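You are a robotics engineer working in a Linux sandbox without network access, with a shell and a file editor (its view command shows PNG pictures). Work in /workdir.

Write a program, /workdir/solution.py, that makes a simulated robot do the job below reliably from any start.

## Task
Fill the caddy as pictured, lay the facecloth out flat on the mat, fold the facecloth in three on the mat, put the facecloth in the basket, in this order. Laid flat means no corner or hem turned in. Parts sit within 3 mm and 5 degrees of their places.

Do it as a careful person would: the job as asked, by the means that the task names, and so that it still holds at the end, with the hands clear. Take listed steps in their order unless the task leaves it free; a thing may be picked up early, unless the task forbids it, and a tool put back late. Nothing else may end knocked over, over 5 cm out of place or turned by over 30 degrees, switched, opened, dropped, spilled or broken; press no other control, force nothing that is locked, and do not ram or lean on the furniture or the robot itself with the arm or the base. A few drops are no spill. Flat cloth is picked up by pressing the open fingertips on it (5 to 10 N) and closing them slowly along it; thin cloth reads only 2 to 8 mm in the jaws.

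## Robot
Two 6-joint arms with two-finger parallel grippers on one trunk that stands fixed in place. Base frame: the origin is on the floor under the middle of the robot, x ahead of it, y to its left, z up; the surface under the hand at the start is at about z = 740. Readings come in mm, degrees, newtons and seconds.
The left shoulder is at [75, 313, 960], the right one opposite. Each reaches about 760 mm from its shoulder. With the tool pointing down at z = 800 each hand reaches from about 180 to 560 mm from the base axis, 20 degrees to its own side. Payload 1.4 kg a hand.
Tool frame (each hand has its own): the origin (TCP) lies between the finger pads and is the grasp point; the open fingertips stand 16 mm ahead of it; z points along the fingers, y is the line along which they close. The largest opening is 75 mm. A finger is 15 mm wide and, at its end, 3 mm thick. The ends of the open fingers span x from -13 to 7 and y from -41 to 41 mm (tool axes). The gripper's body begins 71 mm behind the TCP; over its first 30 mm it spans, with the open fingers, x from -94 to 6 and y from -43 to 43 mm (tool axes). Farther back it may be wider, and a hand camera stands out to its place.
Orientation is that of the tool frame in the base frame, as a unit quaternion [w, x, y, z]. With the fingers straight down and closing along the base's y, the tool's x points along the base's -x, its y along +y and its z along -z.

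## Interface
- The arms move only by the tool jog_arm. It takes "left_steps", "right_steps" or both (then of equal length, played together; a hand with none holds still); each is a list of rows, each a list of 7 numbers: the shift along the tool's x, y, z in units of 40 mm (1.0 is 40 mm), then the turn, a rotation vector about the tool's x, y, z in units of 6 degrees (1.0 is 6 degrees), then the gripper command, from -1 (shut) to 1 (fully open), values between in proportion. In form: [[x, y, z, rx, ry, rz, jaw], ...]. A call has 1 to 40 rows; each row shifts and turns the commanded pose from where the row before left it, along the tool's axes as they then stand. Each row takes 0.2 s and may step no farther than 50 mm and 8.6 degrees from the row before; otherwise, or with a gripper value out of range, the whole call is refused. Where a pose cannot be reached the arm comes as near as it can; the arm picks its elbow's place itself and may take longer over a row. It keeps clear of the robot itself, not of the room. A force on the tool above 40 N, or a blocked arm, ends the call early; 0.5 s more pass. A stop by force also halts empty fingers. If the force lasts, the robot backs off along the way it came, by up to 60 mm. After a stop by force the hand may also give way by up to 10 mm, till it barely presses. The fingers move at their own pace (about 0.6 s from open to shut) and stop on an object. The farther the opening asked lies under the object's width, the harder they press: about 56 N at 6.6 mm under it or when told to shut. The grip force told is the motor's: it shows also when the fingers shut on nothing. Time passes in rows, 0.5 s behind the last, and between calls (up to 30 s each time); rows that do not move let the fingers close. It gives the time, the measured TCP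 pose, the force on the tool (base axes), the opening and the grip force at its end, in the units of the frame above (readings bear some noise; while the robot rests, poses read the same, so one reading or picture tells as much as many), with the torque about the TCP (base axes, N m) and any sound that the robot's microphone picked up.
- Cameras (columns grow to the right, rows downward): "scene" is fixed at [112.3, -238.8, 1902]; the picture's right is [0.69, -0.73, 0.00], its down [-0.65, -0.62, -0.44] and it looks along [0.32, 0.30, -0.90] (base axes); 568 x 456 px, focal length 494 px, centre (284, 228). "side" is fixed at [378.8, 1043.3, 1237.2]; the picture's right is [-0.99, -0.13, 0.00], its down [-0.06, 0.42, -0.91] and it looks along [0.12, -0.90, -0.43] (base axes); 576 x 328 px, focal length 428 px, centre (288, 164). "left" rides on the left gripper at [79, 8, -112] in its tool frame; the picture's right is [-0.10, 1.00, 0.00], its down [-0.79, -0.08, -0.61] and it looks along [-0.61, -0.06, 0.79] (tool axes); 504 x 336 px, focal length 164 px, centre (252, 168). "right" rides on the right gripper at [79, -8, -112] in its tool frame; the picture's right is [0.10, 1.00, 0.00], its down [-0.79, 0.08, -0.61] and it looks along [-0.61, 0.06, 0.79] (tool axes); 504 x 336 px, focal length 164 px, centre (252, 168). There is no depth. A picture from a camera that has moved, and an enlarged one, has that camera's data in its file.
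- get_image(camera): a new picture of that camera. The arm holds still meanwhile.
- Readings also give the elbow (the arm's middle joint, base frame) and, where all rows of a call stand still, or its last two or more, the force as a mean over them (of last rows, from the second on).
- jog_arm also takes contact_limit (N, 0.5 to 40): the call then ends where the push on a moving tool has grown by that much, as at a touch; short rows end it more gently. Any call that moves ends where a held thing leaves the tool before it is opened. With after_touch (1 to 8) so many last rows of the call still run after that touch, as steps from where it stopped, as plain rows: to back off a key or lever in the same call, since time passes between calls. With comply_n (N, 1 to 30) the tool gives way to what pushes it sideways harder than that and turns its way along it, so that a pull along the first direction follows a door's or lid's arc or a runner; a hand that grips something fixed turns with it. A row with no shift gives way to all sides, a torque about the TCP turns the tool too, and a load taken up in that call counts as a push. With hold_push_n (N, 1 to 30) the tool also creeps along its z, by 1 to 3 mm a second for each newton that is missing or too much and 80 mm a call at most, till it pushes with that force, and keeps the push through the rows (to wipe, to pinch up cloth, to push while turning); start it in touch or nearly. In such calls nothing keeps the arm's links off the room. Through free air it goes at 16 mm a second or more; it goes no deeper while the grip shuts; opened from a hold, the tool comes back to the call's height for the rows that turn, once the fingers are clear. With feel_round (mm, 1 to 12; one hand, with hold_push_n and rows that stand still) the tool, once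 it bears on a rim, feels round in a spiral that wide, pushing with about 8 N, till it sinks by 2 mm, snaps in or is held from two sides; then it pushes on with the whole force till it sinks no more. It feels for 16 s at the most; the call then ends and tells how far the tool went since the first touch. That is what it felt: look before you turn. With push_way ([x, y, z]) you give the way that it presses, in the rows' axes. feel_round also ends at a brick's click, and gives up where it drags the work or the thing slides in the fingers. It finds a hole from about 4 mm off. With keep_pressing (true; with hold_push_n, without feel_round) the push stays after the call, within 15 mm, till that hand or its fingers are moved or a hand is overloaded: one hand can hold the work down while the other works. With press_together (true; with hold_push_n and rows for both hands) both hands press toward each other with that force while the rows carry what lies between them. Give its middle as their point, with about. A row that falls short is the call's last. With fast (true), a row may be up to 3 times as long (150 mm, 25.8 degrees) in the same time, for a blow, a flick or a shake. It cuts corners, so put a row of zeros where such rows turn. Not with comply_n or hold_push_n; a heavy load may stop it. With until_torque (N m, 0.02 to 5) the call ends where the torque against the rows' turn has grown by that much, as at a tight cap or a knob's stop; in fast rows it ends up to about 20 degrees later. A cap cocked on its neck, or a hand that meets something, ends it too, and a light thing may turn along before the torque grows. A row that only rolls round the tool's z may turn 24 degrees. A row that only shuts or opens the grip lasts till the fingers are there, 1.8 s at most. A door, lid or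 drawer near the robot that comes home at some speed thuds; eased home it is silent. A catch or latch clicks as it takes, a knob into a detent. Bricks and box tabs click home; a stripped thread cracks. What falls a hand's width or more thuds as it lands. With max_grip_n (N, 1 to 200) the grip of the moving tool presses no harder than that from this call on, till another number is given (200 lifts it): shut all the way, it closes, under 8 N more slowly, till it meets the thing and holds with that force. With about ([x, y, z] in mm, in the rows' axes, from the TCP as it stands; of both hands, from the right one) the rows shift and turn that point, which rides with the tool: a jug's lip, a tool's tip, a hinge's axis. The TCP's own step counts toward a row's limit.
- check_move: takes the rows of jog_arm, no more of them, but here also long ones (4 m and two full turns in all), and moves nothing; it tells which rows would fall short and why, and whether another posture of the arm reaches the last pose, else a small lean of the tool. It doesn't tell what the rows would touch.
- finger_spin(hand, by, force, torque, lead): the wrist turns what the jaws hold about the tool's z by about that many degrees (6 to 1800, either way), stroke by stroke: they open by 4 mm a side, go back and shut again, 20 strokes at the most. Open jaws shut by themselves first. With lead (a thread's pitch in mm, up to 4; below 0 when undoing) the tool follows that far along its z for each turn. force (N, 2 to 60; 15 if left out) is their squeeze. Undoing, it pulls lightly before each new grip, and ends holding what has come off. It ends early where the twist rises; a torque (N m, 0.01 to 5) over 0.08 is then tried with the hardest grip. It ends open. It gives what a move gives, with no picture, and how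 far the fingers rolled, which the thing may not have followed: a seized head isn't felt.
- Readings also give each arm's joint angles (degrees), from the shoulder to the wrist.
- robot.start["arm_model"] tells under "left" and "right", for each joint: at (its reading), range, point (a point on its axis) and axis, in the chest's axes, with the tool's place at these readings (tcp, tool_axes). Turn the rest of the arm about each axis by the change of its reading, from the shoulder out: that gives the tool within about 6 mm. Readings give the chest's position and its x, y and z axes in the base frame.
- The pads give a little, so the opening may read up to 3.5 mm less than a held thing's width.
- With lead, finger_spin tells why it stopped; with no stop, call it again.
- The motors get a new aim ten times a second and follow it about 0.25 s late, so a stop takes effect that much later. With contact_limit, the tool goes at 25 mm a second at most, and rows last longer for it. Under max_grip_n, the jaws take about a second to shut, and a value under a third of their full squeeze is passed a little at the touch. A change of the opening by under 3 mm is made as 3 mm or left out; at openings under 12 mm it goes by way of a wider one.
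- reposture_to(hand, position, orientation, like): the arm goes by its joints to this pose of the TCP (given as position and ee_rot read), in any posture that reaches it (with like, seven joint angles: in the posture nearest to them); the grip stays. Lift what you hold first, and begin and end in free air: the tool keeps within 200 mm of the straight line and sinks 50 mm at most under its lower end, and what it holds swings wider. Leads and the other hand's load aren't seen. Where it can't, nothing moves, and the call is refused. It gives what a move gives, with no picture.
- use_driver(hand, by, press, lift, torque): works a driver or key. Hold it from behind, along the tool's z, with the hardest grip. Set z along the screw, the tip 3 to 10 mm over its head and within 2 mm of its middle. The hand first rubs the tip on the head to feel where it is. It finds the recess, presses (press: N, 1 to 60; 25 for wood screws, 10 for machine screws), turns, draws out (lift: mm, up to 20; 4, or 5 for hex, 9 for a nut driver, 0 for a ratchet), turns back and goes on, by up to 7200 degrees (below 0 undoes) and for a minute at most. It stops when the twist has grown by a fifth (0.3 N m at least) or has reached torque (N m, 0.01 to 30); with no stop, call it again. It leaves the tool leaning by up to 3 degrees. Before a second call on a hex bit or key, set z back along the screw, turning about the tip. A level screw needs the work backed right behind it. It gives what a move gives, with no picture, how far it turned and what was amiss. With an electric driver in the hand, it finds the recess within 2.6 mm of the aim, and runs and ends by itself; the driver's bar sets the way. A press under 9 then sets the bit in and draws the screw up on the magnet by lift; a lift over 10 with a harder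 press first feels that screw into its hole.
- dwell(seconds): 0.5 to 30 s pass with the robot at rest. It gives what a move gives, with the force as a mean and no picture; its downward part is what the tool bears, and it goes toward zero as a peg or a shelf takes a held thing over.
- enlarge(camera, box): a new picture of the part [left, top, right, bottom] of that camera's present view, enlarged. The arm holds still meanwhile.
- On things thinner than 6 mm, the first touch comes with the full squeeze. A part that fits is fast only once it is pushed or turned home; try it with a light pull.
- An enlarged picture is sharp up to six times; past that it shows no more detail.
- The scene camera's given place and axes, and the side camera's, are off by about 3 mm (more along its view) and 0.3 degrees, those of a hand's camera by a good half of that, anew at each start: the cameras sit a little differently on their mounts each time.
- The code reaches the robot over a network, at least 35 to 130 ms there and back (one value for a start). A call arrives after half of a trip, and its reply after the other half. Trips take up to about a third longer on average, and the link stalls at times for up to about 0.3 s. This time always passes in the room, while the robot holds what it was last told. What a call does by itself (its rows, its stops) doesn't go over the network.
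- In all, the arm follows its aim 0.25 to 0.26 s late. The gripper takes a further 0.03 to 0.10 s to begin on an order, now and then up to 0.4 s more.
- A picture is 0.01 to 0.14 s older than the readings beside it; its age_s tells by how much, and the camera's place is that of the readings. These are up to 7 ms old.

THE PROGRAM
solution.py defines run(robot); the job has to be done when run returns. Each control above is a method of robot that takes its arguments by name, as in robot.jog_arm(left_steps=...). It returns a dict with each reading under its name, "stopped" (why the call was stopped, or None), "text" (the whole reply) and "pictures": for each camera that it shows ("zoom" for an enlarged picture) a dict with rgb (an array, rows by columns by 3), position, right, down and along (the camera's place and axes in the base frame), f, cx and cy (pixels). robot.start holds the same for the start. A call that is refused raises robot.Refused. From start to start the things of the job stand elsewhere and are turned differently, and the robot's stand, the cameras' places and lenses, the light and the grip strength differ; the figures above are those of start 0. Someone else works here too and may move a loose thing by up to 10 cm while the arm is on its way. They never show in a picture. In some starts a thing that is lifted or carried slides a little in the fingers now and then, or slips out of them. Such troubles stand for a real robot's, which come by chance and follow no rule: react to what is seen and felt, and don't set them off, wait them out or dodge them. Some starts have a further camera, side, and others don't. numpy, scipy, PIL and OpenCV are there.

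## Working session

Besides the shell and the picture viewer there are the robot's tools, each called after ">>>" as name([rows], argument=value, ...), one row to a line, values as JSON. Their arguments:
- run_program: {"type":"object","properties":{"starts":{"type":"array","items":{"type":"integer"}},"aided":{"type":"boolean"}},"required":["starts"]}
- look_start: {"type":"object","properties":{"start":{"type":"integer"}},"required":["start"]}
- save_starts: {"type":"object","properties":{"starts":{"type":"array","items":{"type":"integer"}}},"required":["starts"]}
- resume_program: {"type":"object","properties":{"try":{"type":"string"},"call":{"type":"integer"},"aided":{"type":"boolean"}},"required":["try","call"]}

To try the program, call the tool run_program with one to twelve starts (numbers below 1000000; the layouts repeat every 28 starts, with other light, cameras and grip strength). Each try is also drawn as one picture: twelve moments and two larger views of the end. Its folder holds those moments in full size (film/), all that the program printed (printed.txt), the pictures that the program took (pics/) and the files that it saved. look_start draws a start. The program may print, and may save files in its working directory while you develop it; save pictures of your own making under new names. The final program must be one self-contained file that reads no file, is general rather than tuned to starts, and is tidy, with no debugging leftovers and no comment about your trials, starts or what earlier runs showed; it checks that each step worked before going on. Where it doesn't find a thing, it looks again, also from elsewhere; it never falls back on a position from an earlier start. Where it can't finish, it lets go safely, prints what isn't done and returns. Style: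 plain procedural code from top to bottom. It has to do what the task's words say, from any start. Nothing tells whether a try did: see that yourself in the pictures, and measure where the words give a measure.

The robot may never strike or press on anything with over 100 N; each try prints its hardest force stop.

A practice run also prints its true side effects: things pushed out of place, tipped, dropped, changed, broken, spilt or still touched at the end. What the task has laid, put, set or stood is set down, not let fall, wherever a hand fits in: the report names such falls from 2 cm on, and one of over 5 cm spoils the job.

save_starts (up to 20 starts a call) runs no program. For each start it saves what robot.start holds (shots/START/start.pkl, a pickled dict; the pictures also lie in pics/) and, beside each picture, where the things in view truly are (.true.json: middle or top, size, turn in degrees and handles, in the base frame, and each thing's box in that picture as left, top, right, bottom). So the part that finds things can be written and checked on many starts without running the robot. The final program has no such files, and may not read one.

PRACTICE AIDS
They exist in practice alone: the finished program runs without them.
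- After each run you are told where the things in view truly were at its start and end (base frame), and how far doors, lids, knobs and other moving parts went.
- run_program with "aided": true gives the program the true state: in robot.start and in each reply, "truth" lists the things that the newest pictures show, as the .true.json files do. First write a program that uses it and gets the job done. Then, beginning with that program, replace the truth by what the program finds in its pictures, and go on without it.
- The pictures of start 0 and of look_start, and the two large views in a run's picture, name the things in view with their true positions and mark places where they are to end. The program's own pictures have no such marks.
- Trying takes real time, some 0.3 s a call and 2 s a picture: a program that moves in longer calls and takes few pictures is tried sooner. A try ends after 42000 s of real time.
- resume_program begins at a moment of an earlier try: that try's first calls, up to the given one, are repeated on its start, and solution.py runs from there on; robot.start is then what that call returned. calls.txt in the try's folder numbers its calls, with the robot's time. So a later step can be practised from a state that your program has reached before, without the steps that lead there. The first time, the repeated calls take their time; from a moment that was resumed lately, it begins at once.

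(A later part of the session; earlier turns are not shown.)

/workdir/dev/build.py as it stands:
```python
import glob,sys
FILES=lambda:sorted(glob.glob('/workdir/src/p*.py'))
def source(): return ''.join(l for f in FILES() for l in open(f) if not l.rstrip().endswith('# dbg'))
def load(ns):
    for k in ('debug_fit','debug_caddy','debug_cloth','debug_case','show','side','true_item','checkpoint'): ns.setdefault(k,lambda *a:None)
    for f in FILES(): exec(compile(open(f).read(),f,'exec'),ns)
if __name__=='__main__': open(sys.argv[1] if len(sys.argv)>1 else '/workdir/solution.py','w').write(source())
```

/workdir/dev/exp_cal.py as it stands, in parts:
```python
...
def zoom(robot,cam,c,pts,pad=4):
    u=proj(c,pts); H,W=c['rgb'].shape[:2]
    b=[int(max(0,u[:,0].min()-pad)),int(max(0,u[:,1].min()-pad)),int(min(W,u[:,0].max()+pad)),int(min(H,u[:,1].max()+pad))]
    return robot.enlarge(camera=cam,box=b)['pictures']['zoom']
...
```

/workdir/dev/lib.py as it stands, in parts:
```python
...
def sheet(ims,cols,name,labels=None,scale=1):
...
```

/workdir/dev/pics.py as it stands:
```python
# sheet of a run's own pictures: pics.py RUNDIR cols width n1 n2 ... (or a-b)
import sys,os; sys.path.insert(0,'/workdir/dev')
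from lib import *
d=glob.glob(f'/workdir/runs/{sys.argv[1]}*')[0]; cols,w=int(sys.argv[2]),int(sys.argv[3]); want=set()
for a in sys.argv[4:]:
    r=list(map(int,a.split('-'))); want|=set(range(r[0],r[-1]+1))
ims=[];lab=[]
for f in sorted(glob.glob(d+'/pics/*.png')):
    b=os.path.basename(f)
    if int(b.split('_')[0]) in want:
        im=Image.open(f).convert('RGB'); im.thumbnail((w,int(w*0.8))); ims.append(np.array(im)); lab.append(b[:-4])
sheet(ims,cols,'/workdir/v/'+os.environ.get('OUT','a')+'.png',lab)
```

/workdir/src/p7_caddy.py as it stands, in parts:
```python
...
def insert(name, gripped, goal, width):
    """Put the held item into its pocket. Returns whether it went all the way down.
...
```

```bash
cd /workdir && cat src/p9*.py
```

```text
# ---------------------------------------------------------------- handling cloth

PINCH = 40.0                            # opening of the fingers before a pinch
GATHER = PINCH / 2 - 3                  # how far each finger travels in a pinch
SIDE_INSET, HEM_INSET = 26, 17          # where a corner is pinched
CLOTH_GRIP = 40.0


def fingertip_pose(p, yaw, pitch):
    """The tool pose whose lowest fingertip edges are at p."""
    R = attitude(yaw, pitch)
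    return p - R @ vec(np.clip(pitch - 3, -13, 7), 0, 16), R


def reach_for(hand, p, yaw, least=0, most=80, lifts=(0,), room=3.0):
    """The steepest pose that puts the fingertips at p, heading as near to yaw as may be, or None.

    Near the table the hand may lean less far, or its camera would touch.
    """
    swivel = wrap(yaw - heading(from_shoulder(hand, p)))
    for pitch in range(least, int(min(most, 43 + 0.4 * (p[2] - MAT_TOP))) + 1, 3):
        for keep in (1.0, 0.75) if pitch < 24 else (1.0, 0.75, 0.5, 0.25, 0.0):
            pose = fingertip_pose(p, yaw - (1 - keep) * swivel, pitch)
            if reachable(hand, [raised(pose, lift) for lift in lifts], room):
                return pose
    return None


def hand_body(hand, pose):
    return hand_points(PINCH) * [1, SIDE[hand], 1] @ pose[1].T + pose[0]


def hands_apart(poses):
    """The least gap between the two hands and forearms at these poses."""
    bodies = []
    for hand, (P, R) in poses.items():
        joints = forward(hand, solve(hand, P, R)[0])[3]
        links = np.r_[np.linspace(joints[2], joints[3], 6), np.linspace(joints[3], P - 110 * R[:, 2], 4)]
        body = hand_body(hand, (P, R))
        bodies.append((np.r_[body, links], np.r_[np.zeros(len(body)), np.full(len(links), 45)]))
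    (a, ra), (b, rb) = bodies
    return float((np.linalg.norm(a[:, None] - b, axis=-1) - ra[:, None] - rb).min())


def clear_of_things(hand, pose):
    points = hand_body(hand, pose)
    to_rim = np.maximum(np.abs(beyond(points, S["basket"], BASKET_SIZE) + 2), points[:, 2] - BASKET_TOP)
    return gap_to_things(points) > 12 and to_rim.min() > 7


def pinch_choices(hand, p, yaw, least):
    """Poses for a pinch at p, each with a cost for its lean and for its twist from the heading yaw."""
    swivel = wrap(yaw - heading(from_shoulder(hand, p)))
    for twist in (0, 10, 20, 35, 50, 70):
        for pitch in range(least, 44, 3):
            pose = fingertip_pose(at(p, CLOTH_TOP - 1), yaw - np.sign(swivel) * twist, pitch)
            if reachable(hand, [pose, raised(pose, 50)], 3) and clear_of_things(hand, pose):
                yield twist + 0.8 * pitch, pose
                break


def pinch_poses(wishes, least=0):
    """Poses for a pinch at (place, yaw) with each hand, clear of each other and of everything else, or None."""
    choices = product(*(islice(pinch_choices(hand, p, yaw, int(least)), 3) for hand, (p, yaw) in wishes.items()))
    for choice in sorted(choices, key=lambda choice: sum(cost for cost, _ in choice)):
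        poses = {hand: pose for hand, (_, pose) in zip(wishes, choice)}
        if len(poses) == 1 or hands_apart(poses) > 40:
            return poses
    return None


def shift_hands(shifts, rows, jaws=None, **options):
    """Shift the aims of the hands evenly over so many rows, while the fingers ease to their new opening."""
    tracks = {}
    for hand, shift in shifts.items():
        P, R = forward(hand, S["aim"][hand])[:2]
        tracks[hand] = [inverse(hand, P + share * shift, R, S["aim"][hand])[0] for share in np.arange(1, rows + 1) / rows]
    return send(tracks, jaws, ease=True, **options)


def toward_each_other(hands, distance):
    """For two hands, shifts along their closing lines by which they approach each other."""
    if len(hands) == 1:
        return {hand: np.zeros(3) for hand in hands}
    poses = {hand: tool_pose(hand) for hand in hands}
    across = poses["left"][0] - poses["right"][0]
    return {hand: -SIDE[hand] * distance * at(R[:, 1], 0) * np.sign(R[:, 1] @ across) for hand, (_, R) in poses.items()}


def holds_cloth(hands):
    return all(opening(hand) > 1.2 for hand in hands)


def bear_down(hands, push):
    """Let the fingertips sink till they press with this force, and keep them pressing."""
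    for hand in hands:
        press(hand, push, 9)
        P, R = forward(hand, S["aim"][hand])[:2]
        S["aim"][hand] = inverse(hand, at(P, reading(hand)[0][2] - 8), R, S["aim"][hand])[0]


def lift_off(hands):
    shift_hands({hand: UP * 30 for hand in hands}, 2)
    for hand in hands:
        renew_aim(hand, S["aim"][hand])


def pinch(poses, width=PINCH, shifts=None, push=6.5):
    """Press the open fingertips on the cloth, close them slowly and lift a little. Returns whether all hold cloth."""
    rise(poses, 880)
    ways = {hand: [reach_for(hand, at(pose[0], 880), yaw_of(pose), room=1) or raised(pose, 50), raised(pose, 50)]
            for hand, pose in poses.items()}
    if (move(ways, {hand: width for hand in poses}, straight=False)
            or move({hand: [raised(pose, 14)] for hand, pose in poses.items()}, speed=120)):
        return False
    settle({hand: raised(pose, 8) for hand, pose in poses.items()}, 3, 1)
    bear_down(poses, push)
    shut = {hand: 0 for hand in poses}
    shift_hands(shifts or toward_each_other(poses, 0.8 * GATHER), int(width / 5), shut, max_grip_n=CLOTH_GRIP)
    grip(shut)
    for hand in poses: show(hand, "shut")  # dbg
    lift_off(poses)
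    print("pinched", [opening(hand) for hand in poses])  # dbg
    return holds_cloth(poses)


def poses_along(way):
    """Tool poses that take the fingertips through a list of {hand: (point, yaw)}, or None."""
    paths = {hand: [reach_for(hand, *wishes[hand], room=1.5) for wishes in way] for hand in way[0]}
    return None if any(pose is None for path in paths.values() for pose in path) else paths


def lead_cloth(way, speed=200, still=0):
    """Take the fingertips along this way. Returns whether they got there with the cloth."""
    paths = poses_along(way)
    if paths is None:
        print("UNREACHABLE", way)  # dbg
        return False
    stopped = move(paths, speed=speed, still=still)
    if stopped or not holds_cloth(paths): print("LOST CLOTH", stopped, [opening(h) for h in paths])  # dbg
    return not stopped and holds_cloth(paths)


def release(hands, width=PINCH):
    shift_hands(toward_each_other(hands, -GATHER - 4), 6, {hand: width for hand in hands})
    rise(hands, 850, speed=150)


def stroke_out(push):
    """Let go with both hands while they press and move apart, which smooths out what the fingers had gathered."""
    bear_down(HANDS, push)
    shift_hands(toward_each_other(HANDS, -36), 8, {hand: 60 for hand in HANDS})
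    for hand in HANDS: show(hand, "stroked")  # dbg
    lift_off(HANDS)
    rise(HANDS, 850, speed=150)


def lower_and_release(hands):
    """Set down whatever the hands still hold, straight below or nearby, and let go."""
    held = [hand for hand in hands if S["jaw"][hand] == 0 and holds_cloth([hand])]
    rise([hand for hand in hands if hand not in held], 880)
    spots = {}
    for hand in held:
        pose = tool_pose(hand)
        spot = at(pose[0], CLOTH_TOP + 12)
        spot[0] = np.clip(spot[0], S["mat"][0] - 130, S["mat"][0] + 90)
        while reach_for(hand, spot, yaw_of(pose)) is None and norm(from_shoulder(hand, spot)) > 400:
            spot[:2] -= 15 * unit(from_shoulder(hand, spot))
        spot[2] += 35 * (abs(beyond(spot, S["basket"], BASKET_SIZE)) < 30)
        spots[hand] = spot, yaw_of(pose)
    if spots:
        lead_cloth([spots], 150)
    for hand in hands:
        release([hand])


def hem_wishes(edge, inset):
    """Where and how the hands pinch a hem, so far from its ends. It runs from left to right, as the outline does."""
    wishes = {}
    for hand, line in zip(HANDS, (edge, edge[::-1])):
        inward = SIDE[hand] * leftward(unit(line[inset + 25] - line[inset - 15]))
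        wishes[hand] = line[inset] + HEM_INSET * inward, heading(inward)
    return wishes


# ---------------------------------------------------------------- laying the cloth flat

SLANT = 28.0                # a cloth laid this far askew offers one of its sides to the hands
TRIES = 40                  # moves allowed for getting the cloth flat


def hems_of(cloth, slant, stalls):
    """Stretches of the outline that may be hems within reach, the most promising first.

    Each comes with the heading in which it faces and the flaws of its ends. Of a cloth that was laid
    at a slant, the side that it offers is preferred to the hem just held, the more so after each stall.
    """
    corners, hems, wanted = cloth["corners"], [], slant - 90 * np.sign(slant)
    ends = [(corner, corners[(i + step) % len(corners)]) for i, corner in enumerate(corners) for step in (1, 2)]
    for corner in corners:
        onward, back = ({"index": corner["index"] + length, "flaw": 1.5} for length in (250, -250))
        ends += [(corner, onward), (back, corner)]
    for pair in ends:
        edge, flaws = edge_between(cloth, *pair), [end["flaw"] for end in pair]
        facing, chord = heading(leftward(edge[-1] - edge[0])), norm(edge[-1] - edge[0])
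        fault = (max(0, CLOTH - 15 - len(edge)) / 45 + max(0, len(edge) - CLOTH - 15) / 15 + (len(edge) - chord) / 40
                 + abs(facing - wanted) / 120 + 2 * min(flaws) + max(flaws) + 0.7 * stalls * (facing * slant > 0))
        if chord > 170 + 0.9 * abs(facing) and (abs(facing) < 82 or abs(facing - wanted) < 26) and fault < 8:
            hems.append((fault, edge, facing, flaws))
    for h in sorted(hems, key=lambda hem: hem[0])[:3]: print("hem", h[1][0], len(h[1]), round(h[2]), np.round(h[3], 2).tolist(), round(h[0], 2))  # dbg
    return [hem[1:] for hem in sorted(hems, key=lambda hem: hem[0])]


def hems_in_reach(hems, inset):
    """Those of the hems that both hands can pinch, each with the places and the poses for it."""
    for edge, facing, flaws in hems:
        wishes = hem_wishes(edge, inset)
        poses = pinch_poses(wishes)
        if poses is not None:
            yield {"edge": edge, "facing": facing, "flaws": flaws, "wishes": wishes, "poses": poses}


def above_pinch(hem):
    return {hand: (at(hem["wishes"][hand][0], 810), yaw_of(hem["poses"][hand])) for hand in HANDS}


def lay_out(hem, half, slant):
    """Lift the cloth by a hem till it hangs free, then lay it on the mat from the far side toward the robot.

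    The hands are held 2 * half apart, and the cloth comes to lie turned by slant.
    """
    centre = S["mat"][:2] + [abs(slant) / 5 - 10, -0.6 * slant]
    twist = {hand: float(np.clip(wrap(yaw_of(hem["poses"][hand]) - hem["wishes"][hand][1]), -35, 35)) for hand in HANDS}

    def pair(ahead, z, turned, twisted=0.0):
        way = direction(turned * slant)
        return {hand: (at(centre + ahead * way + SIDE[hand] * half * leftward(way), z), turned * slant + twisted * twist[hand])
                for hand in HANDS}

    far, near = min(190, 728 - centre[0]), HEM_INSET - CLOTH / 2
    for turned in (0.6, 0.3, 0.0):
        lift = [above_pinch(hem), pair(-40, 900, 0), pair(50, 1030, 0), pair(far, 1030, turned)]
        lay = [pair(far - 25, 995, turned), pair(far - 110, 915, 0.4 + 0.6 * turned), pair(far - 200, 830, 1, 0.5),
               pair(far - 270, 775, 1, 1), pair(near, 762, 1, 1), pair(near, MAT_TOP + 4, 1, 1)]
        if not slant or poses_along(lift[-1:] + lay[:2]):
            break
    print("ACTION spread", round(half), slant, turned, np.round(hem["flaws"], 2).tolist(), [(round(yaw_of(p)), round(pitch_of(p)), round(twist[h])) for h, p in hem["poses"].items()])  # dbg
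    for h in HANDS: print("WISH", hem["wishes"][h][0])  # dbg
    if pinch(hem["poses"]) and lead_cloth(lift, still=2) and lead_cloth(lay, 170):
        stroke_out(5)
        return True
    lower_and_release(HANDS)
    return False


def turn_over(cloth, hem, half):
    """Lift the cloth by an edge and lay it away from the robot, so that the end which hung free comes to lie in reach."""
    def pair(ahead, height):
        return {hand: (at(S["mat"][:2] + [ahead, SIDE[hand] * half], MAT_TOP + height), 0.0) for hand in HANDS}

    hanging = min(310, ((cloth["outline"] - hem["edge"][0]) @ direction(hem["facing"])).max() - 5)
    far = min(hanging - 140, 645 - S["mat"][0], 95)
    lift = [above_pinch(hem), pair(-120, 160), pair(-180, min(330, hanging + 70))]
    lay = [pair(-170, hanging), pair(far - 25, 45), pair(far, 14)]
    print("ACTION turn", round(half), round(hanging), round(far), np.round(hem["flaws"], 2).tolist())  # dbg
    for h in HANDS: print("WISH", hem["wishes"][h][0])  # dbg
    if pinch(hem["poses"]) and lead_cloth(lift, still=2) and lead_cloth(lay, 170):
        release(HANDS)
        return True
    lower_and_release(HANDS)
    return False


def corner_grips(cloth, inset):
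    """Ways to take the cloth by a corner, the best first: the hand, its pose, the place, and the side to draw it to.

    Beside the mat the corner that points to the mat is best; on the mat, the one with the least flaw.
    """
    toward = 1 if cloth["centre"][1] < S["mat"][1] + 60 else -1
    on_mat = beyond(cloth["centre"], S["mat"], MAT_SIZE) < 0
    corners = sorted(cloth["corners"], key=lambda c: c["angle"] + (200 * c["flaw"] if on_mat else -toward * c["point"][1]))
    places = [(corner["point"] + inset * corner["inward"], heading(-corner["inward"])) for corner in corners]
    for p, yaw in places + [(cloth["centre"], 0.0)]:
        way = (1 if yaw >= 0 else -1) if on_mat else toward
        for hand in HANDS[::-way]:
            straight = heading(from_shoulder(hand, p))
            swivel = wrap(yaw - straight)
            swivel = np.clip(swivel, -100, 100) if abs(swivel) < 135 else wrap(swivel + 180)
            poses = pinch_poses({hand: (p, straight + swivel)})
            if poses is not None:
                yield hand, poses[hand], p, way


def drag(hand, pose, p, way):
    """Pinch the cloth at p and draw it across the mat to one side, so that other corners come to light."""
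    x, y = S["mat"][:2]
    goal = vec(x - 15, y + way * 110)
    while reach_for(hand, at(goal, 790), 60 * way, most=30) is None and way * (goal[1] - y) > -100:
        goal[1] -= way * 10
    stages = [(at(p, 795), yaw_of(pose))]
    if way * (goal[1] - p[1]) < 180:
        stages += [(at(goal, 920), 30 * way), (vec(x - 30, y - way * 150, 1060), 30 * way)]
    stages += [(at(goal - [0, 20 * way], 790), 60 * way), (at(goal, CLOTH_TOP + 3), 60 * way)]
    print("ACTION drag", hand, p, goal, len(stages), round(yaw_of(pose)), round(pitch_of(pose)))  # dbg
    if pinch({hand: pose}) and lead_cloth([{hand: stage} for stage in stages], 150):
        release([hand])
        return True
    lower_and_release([hand])
    return False


def lay_flat():
    """Work the cloth until it is seen to lie flat on the mat. Returns it as seen, or None.

    A hem with two good corners is laid straight. One with a single good corner is laid askew, and
    the cloth is then taken by the side next to that corner, since that side falls open. Where no good
    corner is at hand, the cloth is turned over, or now and then drawn out by a corner.
    """
    slant, best, stalls, favour, failures, setbacks = 0.0, 0.0, 0, 0.2, 0, 1
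    for attempt in range(TRIES + 1):
        cloth = look_at_cloth()
        if cloth is None or lies_flat(cloth):
            return cloth
        if attempt == TRIES:
            return None
        share, inset, afresh = cloth["area"] / CLOTH ** 2, SIDE_INSET + (0, -4, 3)[attempt % 3], best == 0
        best, stalls = max(best, share), 0 if share > best + 0.03 else stalls + 1
        hems = hems_of(cloth, slant, stalls) if beyond(cloth["centre"], S["mat"], MAT_SIZE) < 0 else []
        passed_over = (0, 0, 1, 2)[failures % 4]
        hem = next(islice(hems_in_reach(hems, inset), passed_over, None), None)
        stuck = hem is None or stalls >= (3 if share < 0.8 else 5) or (share < 0.8 and min(hem["flaws"]) > 0.25 and not afresh)
        if hem is None or (stuck and setbacks % 4 == 0):
            choices = list(islice(corner_grips(cloth, inset + 11), 2 * passed_over + 1))
            worked = bool(choices) and drag(*choices[-1])
        else:
            flaws, length = hem["flaws"], len(hem["edge"])
            whole = max(flaws) < 0.45 and length > CLOTH - 22
            half = (CLOTH - 2 if whole else min(CLOTH - 2, length + 12)) / 2 - inset - GATHER + 2
            repeated = stalls > (1 if share > 0.97 else 0) and slant == 0 and abs(hem["facing"]) < 30
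            turning = 0.0 if (whole or share > 0.92) and not repeated else SLANT * np.sign(flaws[1] - flaws[0] + favour)
            worked = turn_over(cloth, hem, half) if stuck else lay_out(hem, half, turning)
            if worked:
                slant, favour = turning, -favour if turning else favour
        failures = 0 if worked else failures + 1
        if stuck and worked:
            slant, best, setbacks = 0.0, 0.0, 1 if hem is None else setbacks + 1


# ---------------------------------------------------------------- folding, and into the basket

# The way of the pinched hem in a fold: how far short of the far hem, and how high above the cloth.
FOLD_WAY = [(255, 22), (130, 140), (35, 70), (71, 30), (83, 10)]


def fold_in_three(cloth):
    """Carry the near hem out toward the far one and back, so that the cloth lies in three layers on its far third.

    Returns the cloth as then seen, or None unless it is an even strip on the mat.
    """
    near_left, near_right, far_right, far_left = four_corners(cloth)
    wishes = hem_wishes(edge_between(cloth, near_left, near_right), SIDE_INSET)
    across = unit(leftward(far_right["point"] - far_left["point"]))
    far_middle = (far_left["point"] + far_right["point"]) / 2
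    half = norm(wishes["left"][0] - wishes["right"][0]) / 2 - GATHER + 7
    way = [{hand: (at(far_middle - short * across + SIDE[hand] * half * leftward(across), CLOTH_TOP + height), heading(across))
            for hand in HANDS} for short, height in FOLD_WAY]
    ends = [reach_for(hand, *way[-1][hand], room=1.5) for hand in HANDS]
    poses = pinch_poses(wishes, min(24, max(24 if pose is None else pitch_of(pose) for pose in ends)))
    if poses is None:
        return None
    print("ACTION fold", [round(pitch_of(p)) for p in poses.values()], [p and round(pitch_of(p)) for p in ends])  # dbg
    if pinch(poses) and lead_cloth(way[:2], 130) and lead_cloth(way[2:], 110):
        stroke_out(3.5)
    else:
        lower_and_release(HANDS)
    cloth = look_at_cloth()
    side("folded", at(far_middle - 50 * across, 760), 170)  # dbg
    on_mat = cloth is not None and beyond(cloth["outline"], S["mat"], MAT_SIZE).max() < 8
    return cloth if on_mat and is_folded(cloth) else None


def draw_into_basket(cloth):
    """Grip all three layers at the strip's right end and draw it lengthwise over the rim into the basket."""
    centre, along, length, _ = strip_of(cloth)
    spine = cloth["outline"][np.abs(cross(along, cloth["outline"] - centre)) < 12]
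    end = centre + along * ((spine - centre) @ along).min()
    width, held, yaw = 55.0, end + 46 * along, heading(along) - 90
    pose = reach_for("right", at(end + (width / 2 - 6) * along, CLOTH_TOP + 2), yaw, lifts=(0, 50))
    if pose is None:
        return
    # The inner finger rests on the cloth and stays put, while the outer one, rolled lower, sweeps the layers to it.
    R = rot(np.radians(7) * at(-leftward(along), 0)) @ pose[1]
    pose = pose[0] + (pose[1] - R) @ TIP, R
    basket, axis = S["basket"][:2], direction(S["basket"][2] + 90)
    stop = basket - axis * (min(length, CLOTH + 5) / 2 - 36)
    last = next((z for z in range(754, 800, 4) if reach_for("right", at(stop, z), S["basket"][2], room=1.5)), 800)
    ahead = [at(basket + axis * 160, 815), at(basket, 815), at(stop + 20 * axis, max(785, last + 10))]
    way = [(at(held - 25 * along, 800), yaw)] + [(p, S["basket"][2]) for p in ahead if (held - p[:2]) @ axis > 35]
    way.append((at(stop, last), S["basket"][2]))
    print("ACTION basket", end, stop, last, round(pitch_of(pose)))  # dbg
    if pinch({"right": pose}, width, {"right": at(along, 0) * 0.45 * width}, 9) and lead_cloth([{"right": p} for p in way], 120):
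        release(["right"], 45)
    else:
        lower_and_release(["right"])


def put_in_basket(cloth):
    """Returns whether the cloth is seen to lie in the basket, still folded."""
    find_basket()
    for _ in range(4):
        draw_into_basket(cloth)
        find_basket()
        cloth = look_at_cloth()
        if cloth is None or not is_folded(cloth, 25):
            return False
        if is_in_basket(cloth):
            return True
    return False
```

```bash
cd /workdir && cat > dev/ends.py <<'E'
# flat / folded / end close-ups of a batch: ends.py RUN start...
import sys,os; sys.path.insert(0,'/workdir/dev')
from lib import *
ims=[];lab=[]
for s in sys.argv[2:]:
    d=f'/workdir/runs/{sys.argv[1]}_start{s}'
    z=sorted(glob.glob(d+'/pics/*zoom.png'),key=lambda f:int(os.path.basename(f).split('_')[0]))
    for f in (z[-5],z[-4],z[-1]):
        im=Image.open(f).convert('RGB'); im.thumbnail((330,264)); ims.append(np.array(im)); lab.append(s+' '+os.path.basename(f)[:-9])
sheet(ims,6,'/workdir/v/'+os.environ.get('OUT','a')+'.png',lab)
E
python3 dev/ends.py 038 1024 1025 1026 1027 1028 1029; OUT=b python3 dev/ends.py 038 1030 1031 1032 1033 1034 1035
```

```text
(no output)
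```

View /workdir/v/a.png

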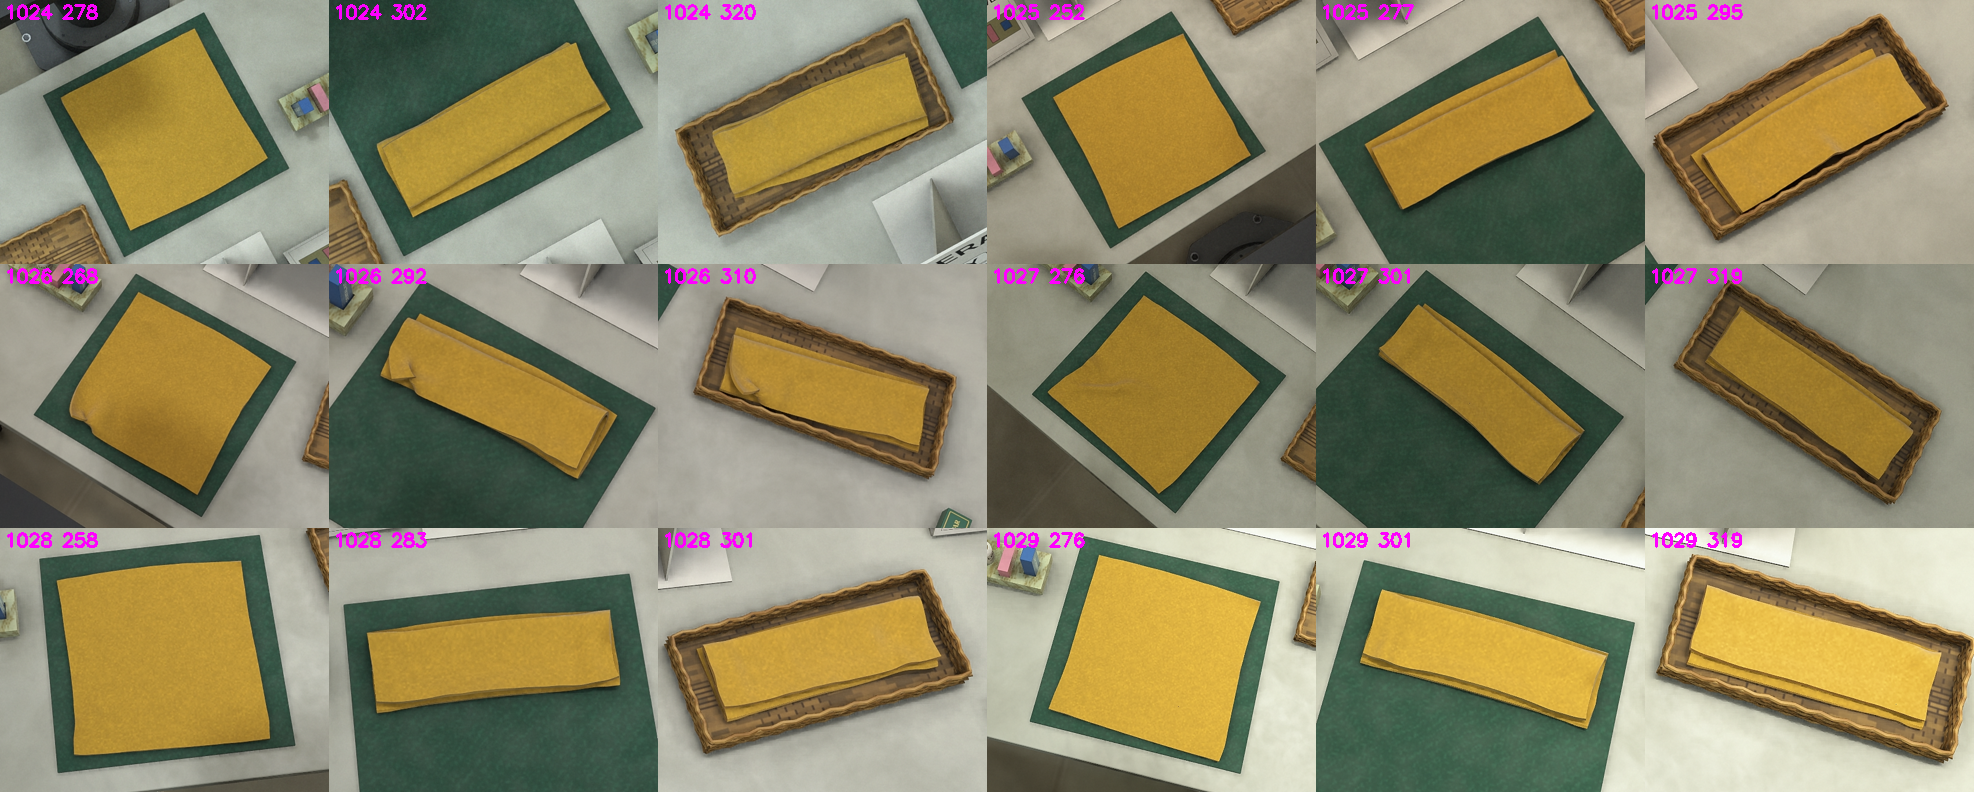

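View /workdir/v/b.png

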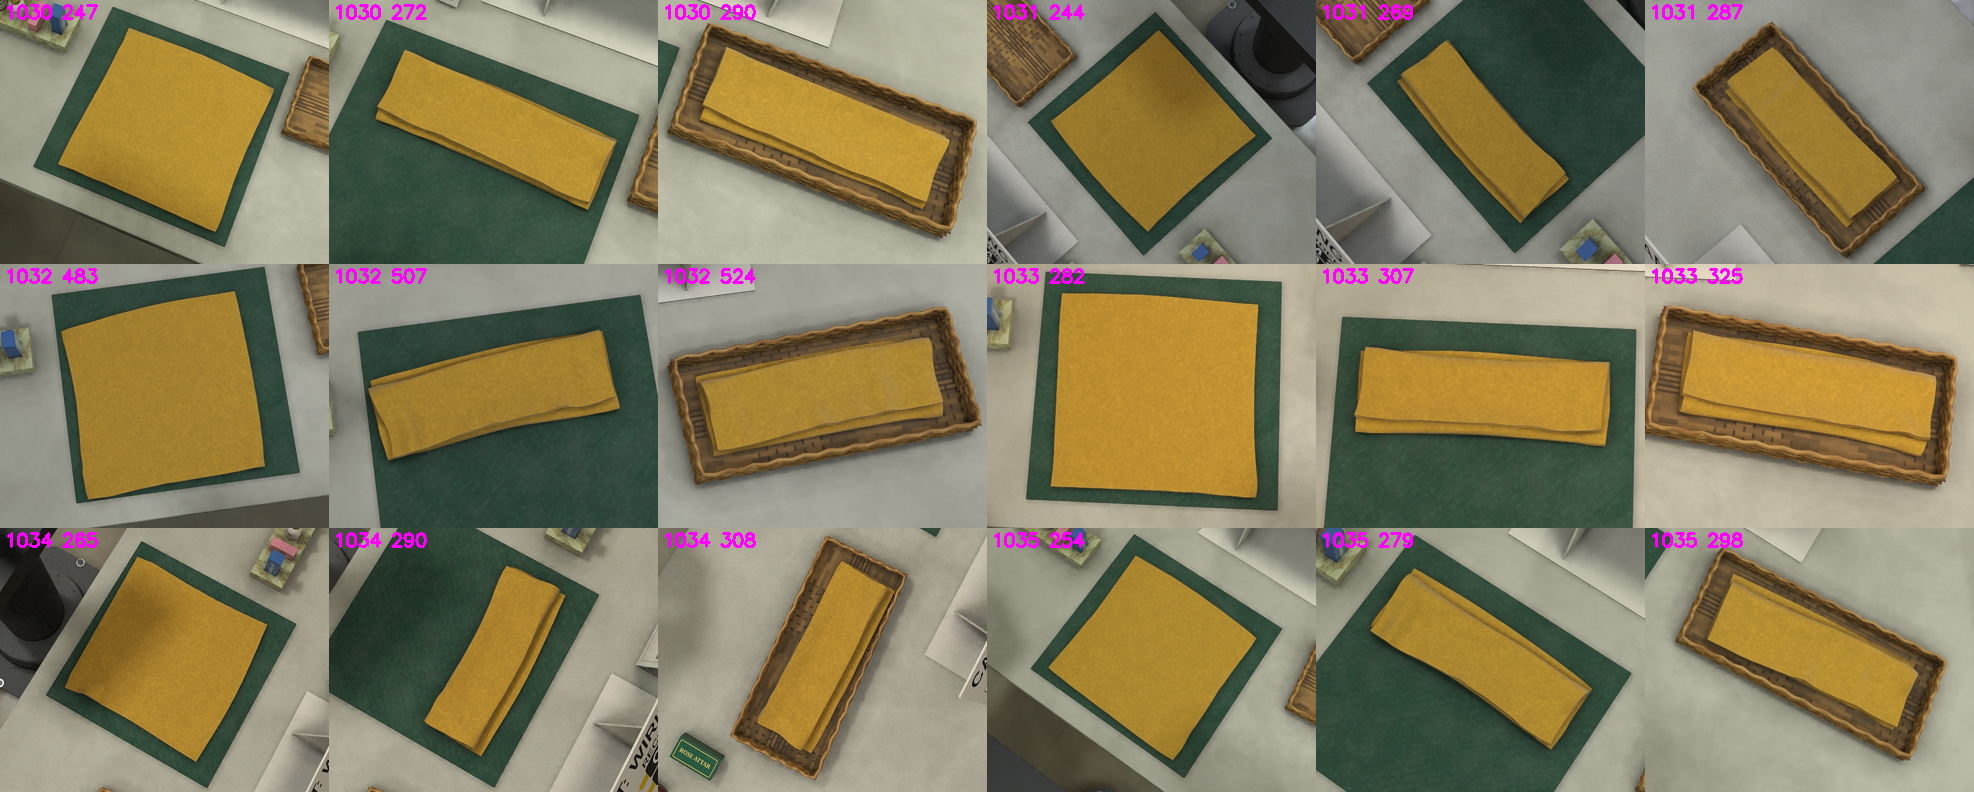

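```bash
cd /workdir && cat src/p8*.py; cat dev/lib.py | head -60; ls dev/*.py | xargs -n1 basename | tr '\n' ' '; python3 dev/pics.py 038_start1026 3 640 243 268 292
```

```text
# ---------------------------------------------------------------- seeing the cloth and the basket

CLOTH = 290.0               # side of the facecloth
CLOTH_TOP = MAT_TOP + 3
BASKET_SIZE, BASKET_TOP = (150.0, 340.0), TABLE + 32


def warmth(c):
    """About 0.55 for the cloth, 0.4 for wicker and 0 or less for the table and the mat."""
    return (c[..., 0] - c[..., 2]) / (c[..., 0] + 0.15)


def goldenness(c):
    """About 0.38 for the cloth and 0.22 for wicker."""
    return (c[..., 1] - c[..., 2]) / (c[..., 0] + 0.1)


def find_basket():
    place = S["mat"][:2] + [90, -400]
    grid = level_grid(place - [290, 400], place + [260, 300], (TABLE + BASKET_TOP) / 2, 2.0)
    for cam in views_of(place, [block(place, 200, 300, BASKET_TOP)]):
        colours = cv2.GaussianBlur(from_above(cam, balanced(cam), grid), (0, 0), 1.5)
        wicker = ramp(warmth(colours), 0.12, 0.28) * (1 - 0.55 * ramp(goldenness(colours), 0.28, 0.34))
        score, pose = best_matches(wicker, grid, lambda x, y: slab(x, y, BASKET_SIZE, 25), 215, np.arange(-48, 49, 4.0))[0]
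        score, pose = best_matches(wicker, grid, lambda x, y: slab(x, y, BASKET_SIZE, 25), 215, pose[2] + np.arange(-3, 4.0))[0]
        print("basket", round(score, 2), pose)  # dbg
        if score > 0.45:
            S["basket"] = pose
            return True
    return False


def cloth_mask(cam, grid):
    """The largest patch of the cloth's colour on this grid; the basket and the caddy are told apart from it."""
    def hidden_by(place, size, top):
        body = block(place, size[0] / 2 + 5, size[1] / 2 + 5, top, place[2])
        return sample(shadow_mask(cam, [body], 1), project(cam, grid)) > 0.5

    colours = from_above(cam, cv2.GaussianBlur(balanced(cam), (0, 0), 0.7), grid)
    golden = cv2.GaussianBlur(goldenness(colours), (0, 0), 1.5) > 0.315
    solid = ndimage.binary_closing(ndimage.binary_opening(golden, iterations=3), iterations=5)
    mask = (warmth(colours) > 0.27) & ~hidden_by(S["caddy"], CADDY_SIZE, CADDY_TOP + 60)
    mask &= solid | ~hidden_by(S["basket"], BASKET_SIZE, BASKET_TOP)
    labels, count = ndimage.label(ndimage.binary_opening(mask, iterations=1))
    core = ndimage.sum(golden, labels, np.arange(count + 1))
    return ndimage.binary_fill_holes(labels == core[1:].argmax() + 1) if count else mask & False


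def outline_of(mask, grid):
    """Points a millimetre apart round the patch, anticlockwise as seen from above."""
    cells = max(cv2.findContours(mask.astype(np.uint8), cv2.RETR_EXTERNAL, cv2.CHAIN_APPROX_NONE)[0], key=len)[:, 0]
    points = ndimage.gaussian_filter1d(grid[cells[:, 1], cells[:, 0], :2], 1.5, axis=0, mode="wrap")
    if cv2.contourArea(points.astype(np.float32), oriented=True) < 0:
        points = points[::-1]
    points = np.r_[points, points[:1]]
    lengths = np.r_[0, np.cumsum(np.linalg.norm(np.diff(points, axis=0), axis=1))]
    return np.stack([np.interp(np.arange(lengths[-1]), lengths, points[:, k]) for k in (0, 1)], 1)


def cross(a, b):
    return a[..., 0] * b[..., 1] - a[..., 1] * b[..., 0]


def leftward(v):
    return vec(-v[1], v[0])


def corners_of(outline, span=30):
    """The outline's corners in order.

    Blunt is how far a corner falls short of where its two edges meet; its flaw runs from 0,
    for a square corner with straight edges, to 1.3 for a fold or a bunched tip.
    """
    after, before = np.roll(outline, -span, 0) - outline, np.roll(outline, span, 0) - outline
    angle = np.degrees(np.arctan2(cross(after, before), (after * before).sum(1))) % 360
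    corners = []
    for i in np.flatnonzero((angle == ndimage.minimum_filter1d(angle, 2 * span + 1, mode="wrap")) & (angle < 132)):
        around = np.roll(outline, -i, 0) - outline[i]
        a, b = unit(around[45] - around[14]), unit(around[-45] - around[-14])
        blunt = norm(around[14] + a * cross(around[-14] - around[14], b) / max(cross(a, b), 0.2))
        inward = heading(unit(around[70]) + unit(around[-70]))
        stray = np.abs([cross(around[:80], direction(inward - 45)), cross(around[-80:], direction(inward + 45))]).max()
        corners.append({"index": i, "point": outline[i], "inward": unit(a + b), "blunt": blunt,
                        "angle": float(np.degrees(np.arctan2(cross(a, b), a @ b)) % 360),
                        "flaw": float(np.clip((stray - 4) / 12 + blunt / 25, 0, 1.3))})
    return corners


def describe_cloth(cam, low, high):
    grid = level_grid(low, high, CLOTH_TOP, 1.0)
    mask = cloth_mask(cam, grid)
    if mask.sum() < 6000:
        return None
    outline = outline_of(mask, grid)
    return {"outline": outline, "corners": corners_of(outline), "area": float(mask.sum()), "centre": grid[mask].mean(0)[:2]}


def look_at_cloth():
    """The cloth's outline, corners, area and centre as the scene camera sees them with the hands out of the way."""
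    for cam in views_of(S["mat"][:2] - [50, 200]):
        cloth = describe_cloth(cam, S["mat"][:2] - [280, 750], S["mat"][:2] + [260, 400])
        if cloth is not None:
            low, high = cloth["outline"].min(0) - 30, cloth["outline"].max(0) + 30
            cam = scene_view(block((low + high) / 2, *(high - low) / 2, CLOTH_TOP))
            cloth = describe_cloth(cam, low, high) or cloth
            debug_cloth(cam, cloth)  # dbg
            return cloth
    return None


def edge_between(cloth, first, second):
    count = (second["index"] - first["index"]) % len(cloth["outline"])
    return np.roll(cloth["outline"], -first["index"], 0)[:count + 1]


def bulge(edge):
    """The farthest that an edge strays from the straight line between its ends."""
    return float(np.abs(cross(edge - edge[0], unit(edge[-1] - edge[0]))).max())


def four_corners(cloth):
    """Near left, near right, far right and far left corner if the outline has just these four, else None."""
    corners = cloth["corners"]
    if len(corners) != 4:
        return None
    first = int(np.argmax([corner["point"] @ vec(-1, 1) for corner in corners]))
    return corners[first:] + corners[:first]


def lies_flat(cloth):
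    """Whether the cloth shows its whole area and four full edges and corners, and lies square on the mat."""
    corners = four_corners(cloth)
    if corners is None:
        return False
    edges = [edge_between(cloth, a, b) for a, b in zip(corners, corners[1:] + corners[:1])]
    print("flat?", round(cloth["area"] / CLOTH ** 2, 3), [(round(norm(e[-1] - e[0])), round(bulge(e))) for e in edges], [(round(c["angle"]), round(c["blunt"])) for c in corners], round(beyond(cloth["outline"], S["mat"], MAT_SIZE).max()), round(heading(edges[0][0] - edges[0][-1]) - 90))  # dbg
    return (cloth["area"] > 0.95 * CLOTH ** 2
            and all(norm(edge[-1] - edge[0]) > CLOTH - 22 and bulge(edge) < 14 for edge in edges)
            and all(abs(corner["angle"] - 90) < 15 and corner["blunt"] < 7 for corner in corners)
            and beyond(cloth["outline"], S["mat"], MAT_SIZE).max() < 3)


def strip_of(cloth):
    """Middle, direction (to the left), length and width of the least rectangle round the cloth."""
    centre, (a, b), angle = cv2.minAreaRect(cloth["outline"].astype(np.float32))
    along = direction(angle if a > b else angle + 90)
    return vec(*centre), along * np.sign(along[1]), max(a, b), min(a, b)


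def is_folded(cloth, slack=0.0):
    """Whether the cloth forms an even strip of its full length and a third of its width."""
    _, _, length, width = strip_of(cloth)
    print("strip?", round(length), round(width), round(cloth["area"] / length / width, 2), round(cloth["area"] / CLOTH ** 2, 3))  # dbg
    return (abs(length - CLOTH) < 22 + slack and -14 - slack < width - CLOTH / 3 < 24 + slack
            and cloth["area"] > (0.84 - slack / 200) * length * width)


def is_in_basket(cloth):
    """Whether all of the cloth shows inside the basket's rim."""
    pixels = project(S["scene"], [at(p, CLOTH_TOP) for p in cloth["outline"]])
    at_rim = on_level(S["scene"], pixels, BASKET_TOP)
    print("over rim", round(beyond(at_rim, S["basket"], BASKET_SIZE).max(), 1))  # dbg
    return beyond(at_rim, S["basket"], BASKET_SIZE).max() < 2
import pickle, json, numpy as np, cv2, glob
from PIL import Image
def load(s): return pickle.load(open(f'/workdir/shots/{s}/start.pkl','rb'))
def truth(s):
    out={}
    for f in sorted(glob.glob(f'/workdir/shots/{s}/pics/*.true.json')):
        for t in json.load(open(f))['things']:
            k=t['name']+('_top' if 'top' in t else '')
            out.setdefault(k,t)
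    return out
def sheet(ims,cols,name,labels=None,scale=1):
    ims=[cv2.resize(np.ascontiguousarray(i),None,fx=scale,fy=scale,interpolation=cv2.INTER_CUBIC if scale>1 else cv2.INTER_AREA) for i in ims]
    h=max(i.shape[0] for i in ims); w=max(i.shape[1] for i in ims)
    rows=(len(ims)+cols-1)//cols
    S=np.zeros((rows*h,cols*w,3),np.uint8)
    for k,i in enumerate(ims):
        if i.ndim==2: i=np.dstack([i]*3)
        y,x=(k//cols)*h,(k%cols)*w
        S[y:y+i.shape[0],x:x+i.shape[1]]=i
        if labels: cv2.putText(S,str(labels[k]),(x+4,y+18),0,0.6,(255,0,255),2)
    Image.fromarray(S).save(name)
def proj(c,p):
    d=np.asarray(p,float)-c['position']; z=d@c['along']
    return np.stack([c['cx']+c['f']*(d@c['right'])/z, c['cy']+c['f']*(d@c['down'])/z],-1)
def ortho(c,x0,x1,y0,y1,z,res=1.0):
    xs=np.arange(x1,x0,-res); ys=np.arange(y1,y0,-res)
    X,Y=np.meshgrid(xs,ys,indexing='ij')
    uv=proj(c,np.stack([X,Y,np.full_like(X,z)],-1)).astype(np.float32)-0.5
    return cv2.remap(np.ascontiguousarray(c['rgb']),uv[...,0],uv[...,1],cv2.INTER_CUBIC)
def loadpic(f):
    c={k:(np.array(v) if isinstance(v,list) else v) for k,v in json.load(open(f[:-4]+'.json')).items()}
    c['rgb']=np.array(Image.open(f).convert('RGB')); return c
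_all.py base0.py build.py cams.py ends.py exp_cal.py final_v1.py final_v2.py final_v3.py final_v4.py h.py head.py kin.py lib.py lint.py pics.py r_drop.py r_tangle.py seq.py sh.py shn.py t_apart.py t_bias.py t_cal.py t_cloth.py t_col.py t_corner.py t_fell.py t_fit.py t_fr2.py t_fric.py t_geo.py t_held.py t_items.py t_lean.py t_model.py t_neg.py t_neg2.py t_occ.py t_occ2.py t_occ3.py t_one.py t_one_search.py t_park.py t_park2.py t_plan.py t_plan_cloth.py t_plan_fell.py t_pocket.py t_reach.py t_research.py t_scene.py t_seat.py t_seat2.py t_seat3.py t_seat4.py t_shrink.py t_side.py t_sight.py t_stand.py t_stand2.py t_stiff.py t_turn.py t_wick.py top.py top2.py 
```

View /workdir/v/a.png

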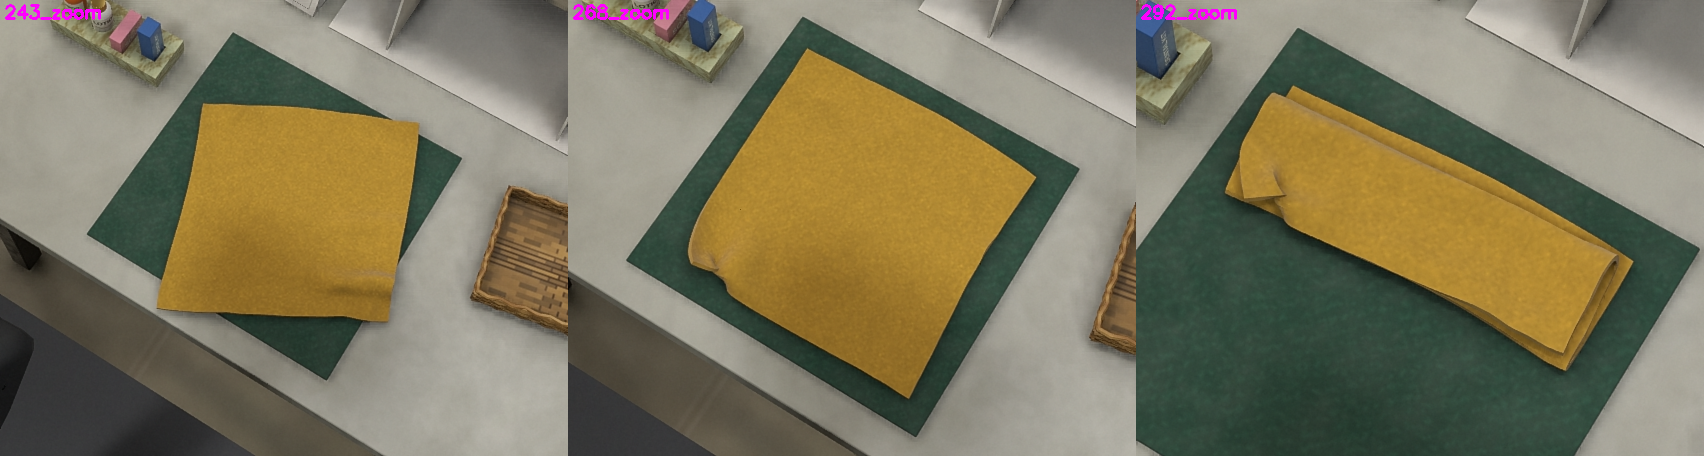

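```bash
cd /workdir && cat dev/t_cloth.py | head -50; echo ------; cat dev/t_corner.py | head -50; echo -----; cat dev/t_plan.py | head -40; cat dev/head.py; ls runs | sed 's/_.*//' | uniq -c | tr '\n' ' '
```

```text
import sys,os; sys.path.insert(0,'/workdir/dev')
from lib import *
import build; build.load(globals())
np.set_printoptions(precision=1,suppress=True,linewidth=200)
def draw(cam,cloth,half=210,res=1.2):
    x,y=cloth['centre']; o=ortho(cam,x-half,x+half,y-half,y+half,747,res).copy()
    P=lambda p:(int((y+half-p[1])/res),int((x+half-p[0])/res))
    for p in cloth['outline'][::4]: cv2.circle(o,P(p),0,(0,0,255),-1)
    for c in cloth['corners']:
        cv2.circle(o,P(c['point']),4,(255,0,255),1); cv2.putText(o,str(int(c['angle'])),P(c['point']-(c['after']+c['before'])*14),0,0.45,(255,255,255),1)
    return o
def world(s):
    t=truth(s%28); S['mat']=np.r_[t['mat_top']['top'][:2],0]; S['basket']=np.r_[t['basket_top']['top'][:2],t['basket_top']['yaw']+90]; S['caddy']=S['mat']+[80,300,0]
if __name__=='__main__':
    ims=[];lab=[]
    for f in sorted(sum((glob.glob(p) for p in sys.argv[2:]),[])):
        s=int(f.split('start')[1].split('/')[0].split('_')[0]); world(s); c=pickle.load(open(f,'rb')); c=c.get('z_cloth',c.get('cam',c))
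        cl=describe_cloth(c,S['mat'][:2]-[280,750],S['mat'][:2]+[225,400])
        if cl is None: continue
        k=cl['corners']; print(s,os.path.basename(f),int(cl['area']),round(cl['area']/CLOTH**2,2),[len(edge_between(cl,a,b)) for a,b in zip(k,k[1:]+k[:1])])
        ims.append(draw(c,cl)); lab.append(f'{s} '+os.path.basename(f)[1:-4])
    sheet(ims,int(sys.argv[1]),'/workdir/v/a.png',lab)
------
import sys,os,re,ast; sys.path.insert(0,'/workdir/dev')
from t_cloth import *
def looks(run):
    for d in sorted(glob.glob(f'/workdir/runs/{run}*')):
        s=int(d.split('start')[1].split('_')[0])
        for l in open(d+'/log.txt'):
            m=re.match(r'LOOK (\d+) \d+ [\d.]+ (\(.*\))',l)
            if m: yield s,int(m[1]),f'{d}/s{int(m[1]):02d}_cloth.pkl',ast.literal_eval(m[2])
def seen(s,f):
    world(s); c=pickle.load(open(f,'rb')); return c,describe_cloth(c,S['mat'][:2]-[280,750],S['mat'][:2]+[225,400])
if __name__=='__main__':
  for s,n,f,t in looks(sys.argv[1]):
    if t[1]<0.43 and n not in (27,31,24,40,32): continue
    c,cl=seen(s,f); out=[]
    for k in cl['corners']:
        ar=np.roll(cl['outline'],-k['index'],0)-k['point']
        mid=heading(unit(ar[70])+unit(ar[-70]))
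        stray=max(np.abs(cross(ar[:80],direction(mid-45))).max(),np.abs(cross(ar[-80:],direction(mid+45))).max())
        d=np.linalg.norm(np.array(t[0])[:,:2]-k['point'],axis=1).min()
        out.append(f"{'T' if d<16 else 'f'}{heading(k['point']-cl['centre']):4.0f}:a{k['angle']:.0f} b{k['blunt']:.0f} s{stray:.0f}")
    print(s,n,t[1],' | '.join(out))
-----
import sys; sys.path.insert(0,'/workdir/dev')
from lib import *
import build,time; build.load(globals())
np.set_printoptions(precision=0,suppress=True,linewidth=200)
TN={'shampoo':'orange shampoo bottle','lotion':'white lotion bottle','soap':'pink soap pack','dental kit':'blue dental kit'}
class R_: pass
def setup(s):
    r=R_(); r.start=load(s); begin(r); T=truth(s); m=T['mat_top']['top']; S['mat']=vec(m[0],m[1],0); S['caddy']=S['mat']+[80,300,0]
    S['items']={n:(at(T[TN[n]]['centre'],TABLE),turn(T[TN[n]]['yaw']+90)) for n in ITEMS}
    S['basket']=np.r_[T['basket_top']['top'][:2],T['basket_top']['yaw']+90]
def solve_item(n):
    out=''
    for k in range(5):
        t=next_transfer(n)
        if t is None: return out+'NONE'
        m,p,direct=t; pose=S['items'][m]
        if direct: return out+f"y{yaw_of(p[0]):.0f}>{yaw_of(combined(p[2],combined(inverted(pose),p[0]))):.0f} p{pitch_of(p[0]):.0f}"
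        out+=('' if m==n else '*')+('A' if upright(pose) else 'U' if upright(p[2]) else 'T'); S['items'][m]=p[2]
    return out+'LOOP'
if __name__=='__main__':
  rng=np.random.default_rng(1)
  for s in range(28):
    setup(s); out=[]; t=time.time()
    for n in ITEMS:
        if len(sys.argv)>1:
            p=S['items'][n][0]; S['items'][n]=resting_pose(n,1,np.r_[p[:2],rng.uniform(0,360),0,TABLE])
        out.append(solve_item(n).ljust(16)); S['seated'].append(n)
    print(s,int(S['caddy'][0]),'|'.join(out),round(time.time()-t,1))
import sys; sys.path.insert(0,'/workdir/dev')
import build; build.load(globals())
exec(open('/workdir/dev/h.py').read())
      1 003       1 004       1 005       6 006      12 007       2 008       4 009       2 010       2 011       6 012       6 013       6 014       1 015      12 016      12 017       2 018       2 019      12 020       1 022       8 023       8 024      12 025       8 026       1 027      12 028      12 029      12 030      12 036      12 037      12 038 
```

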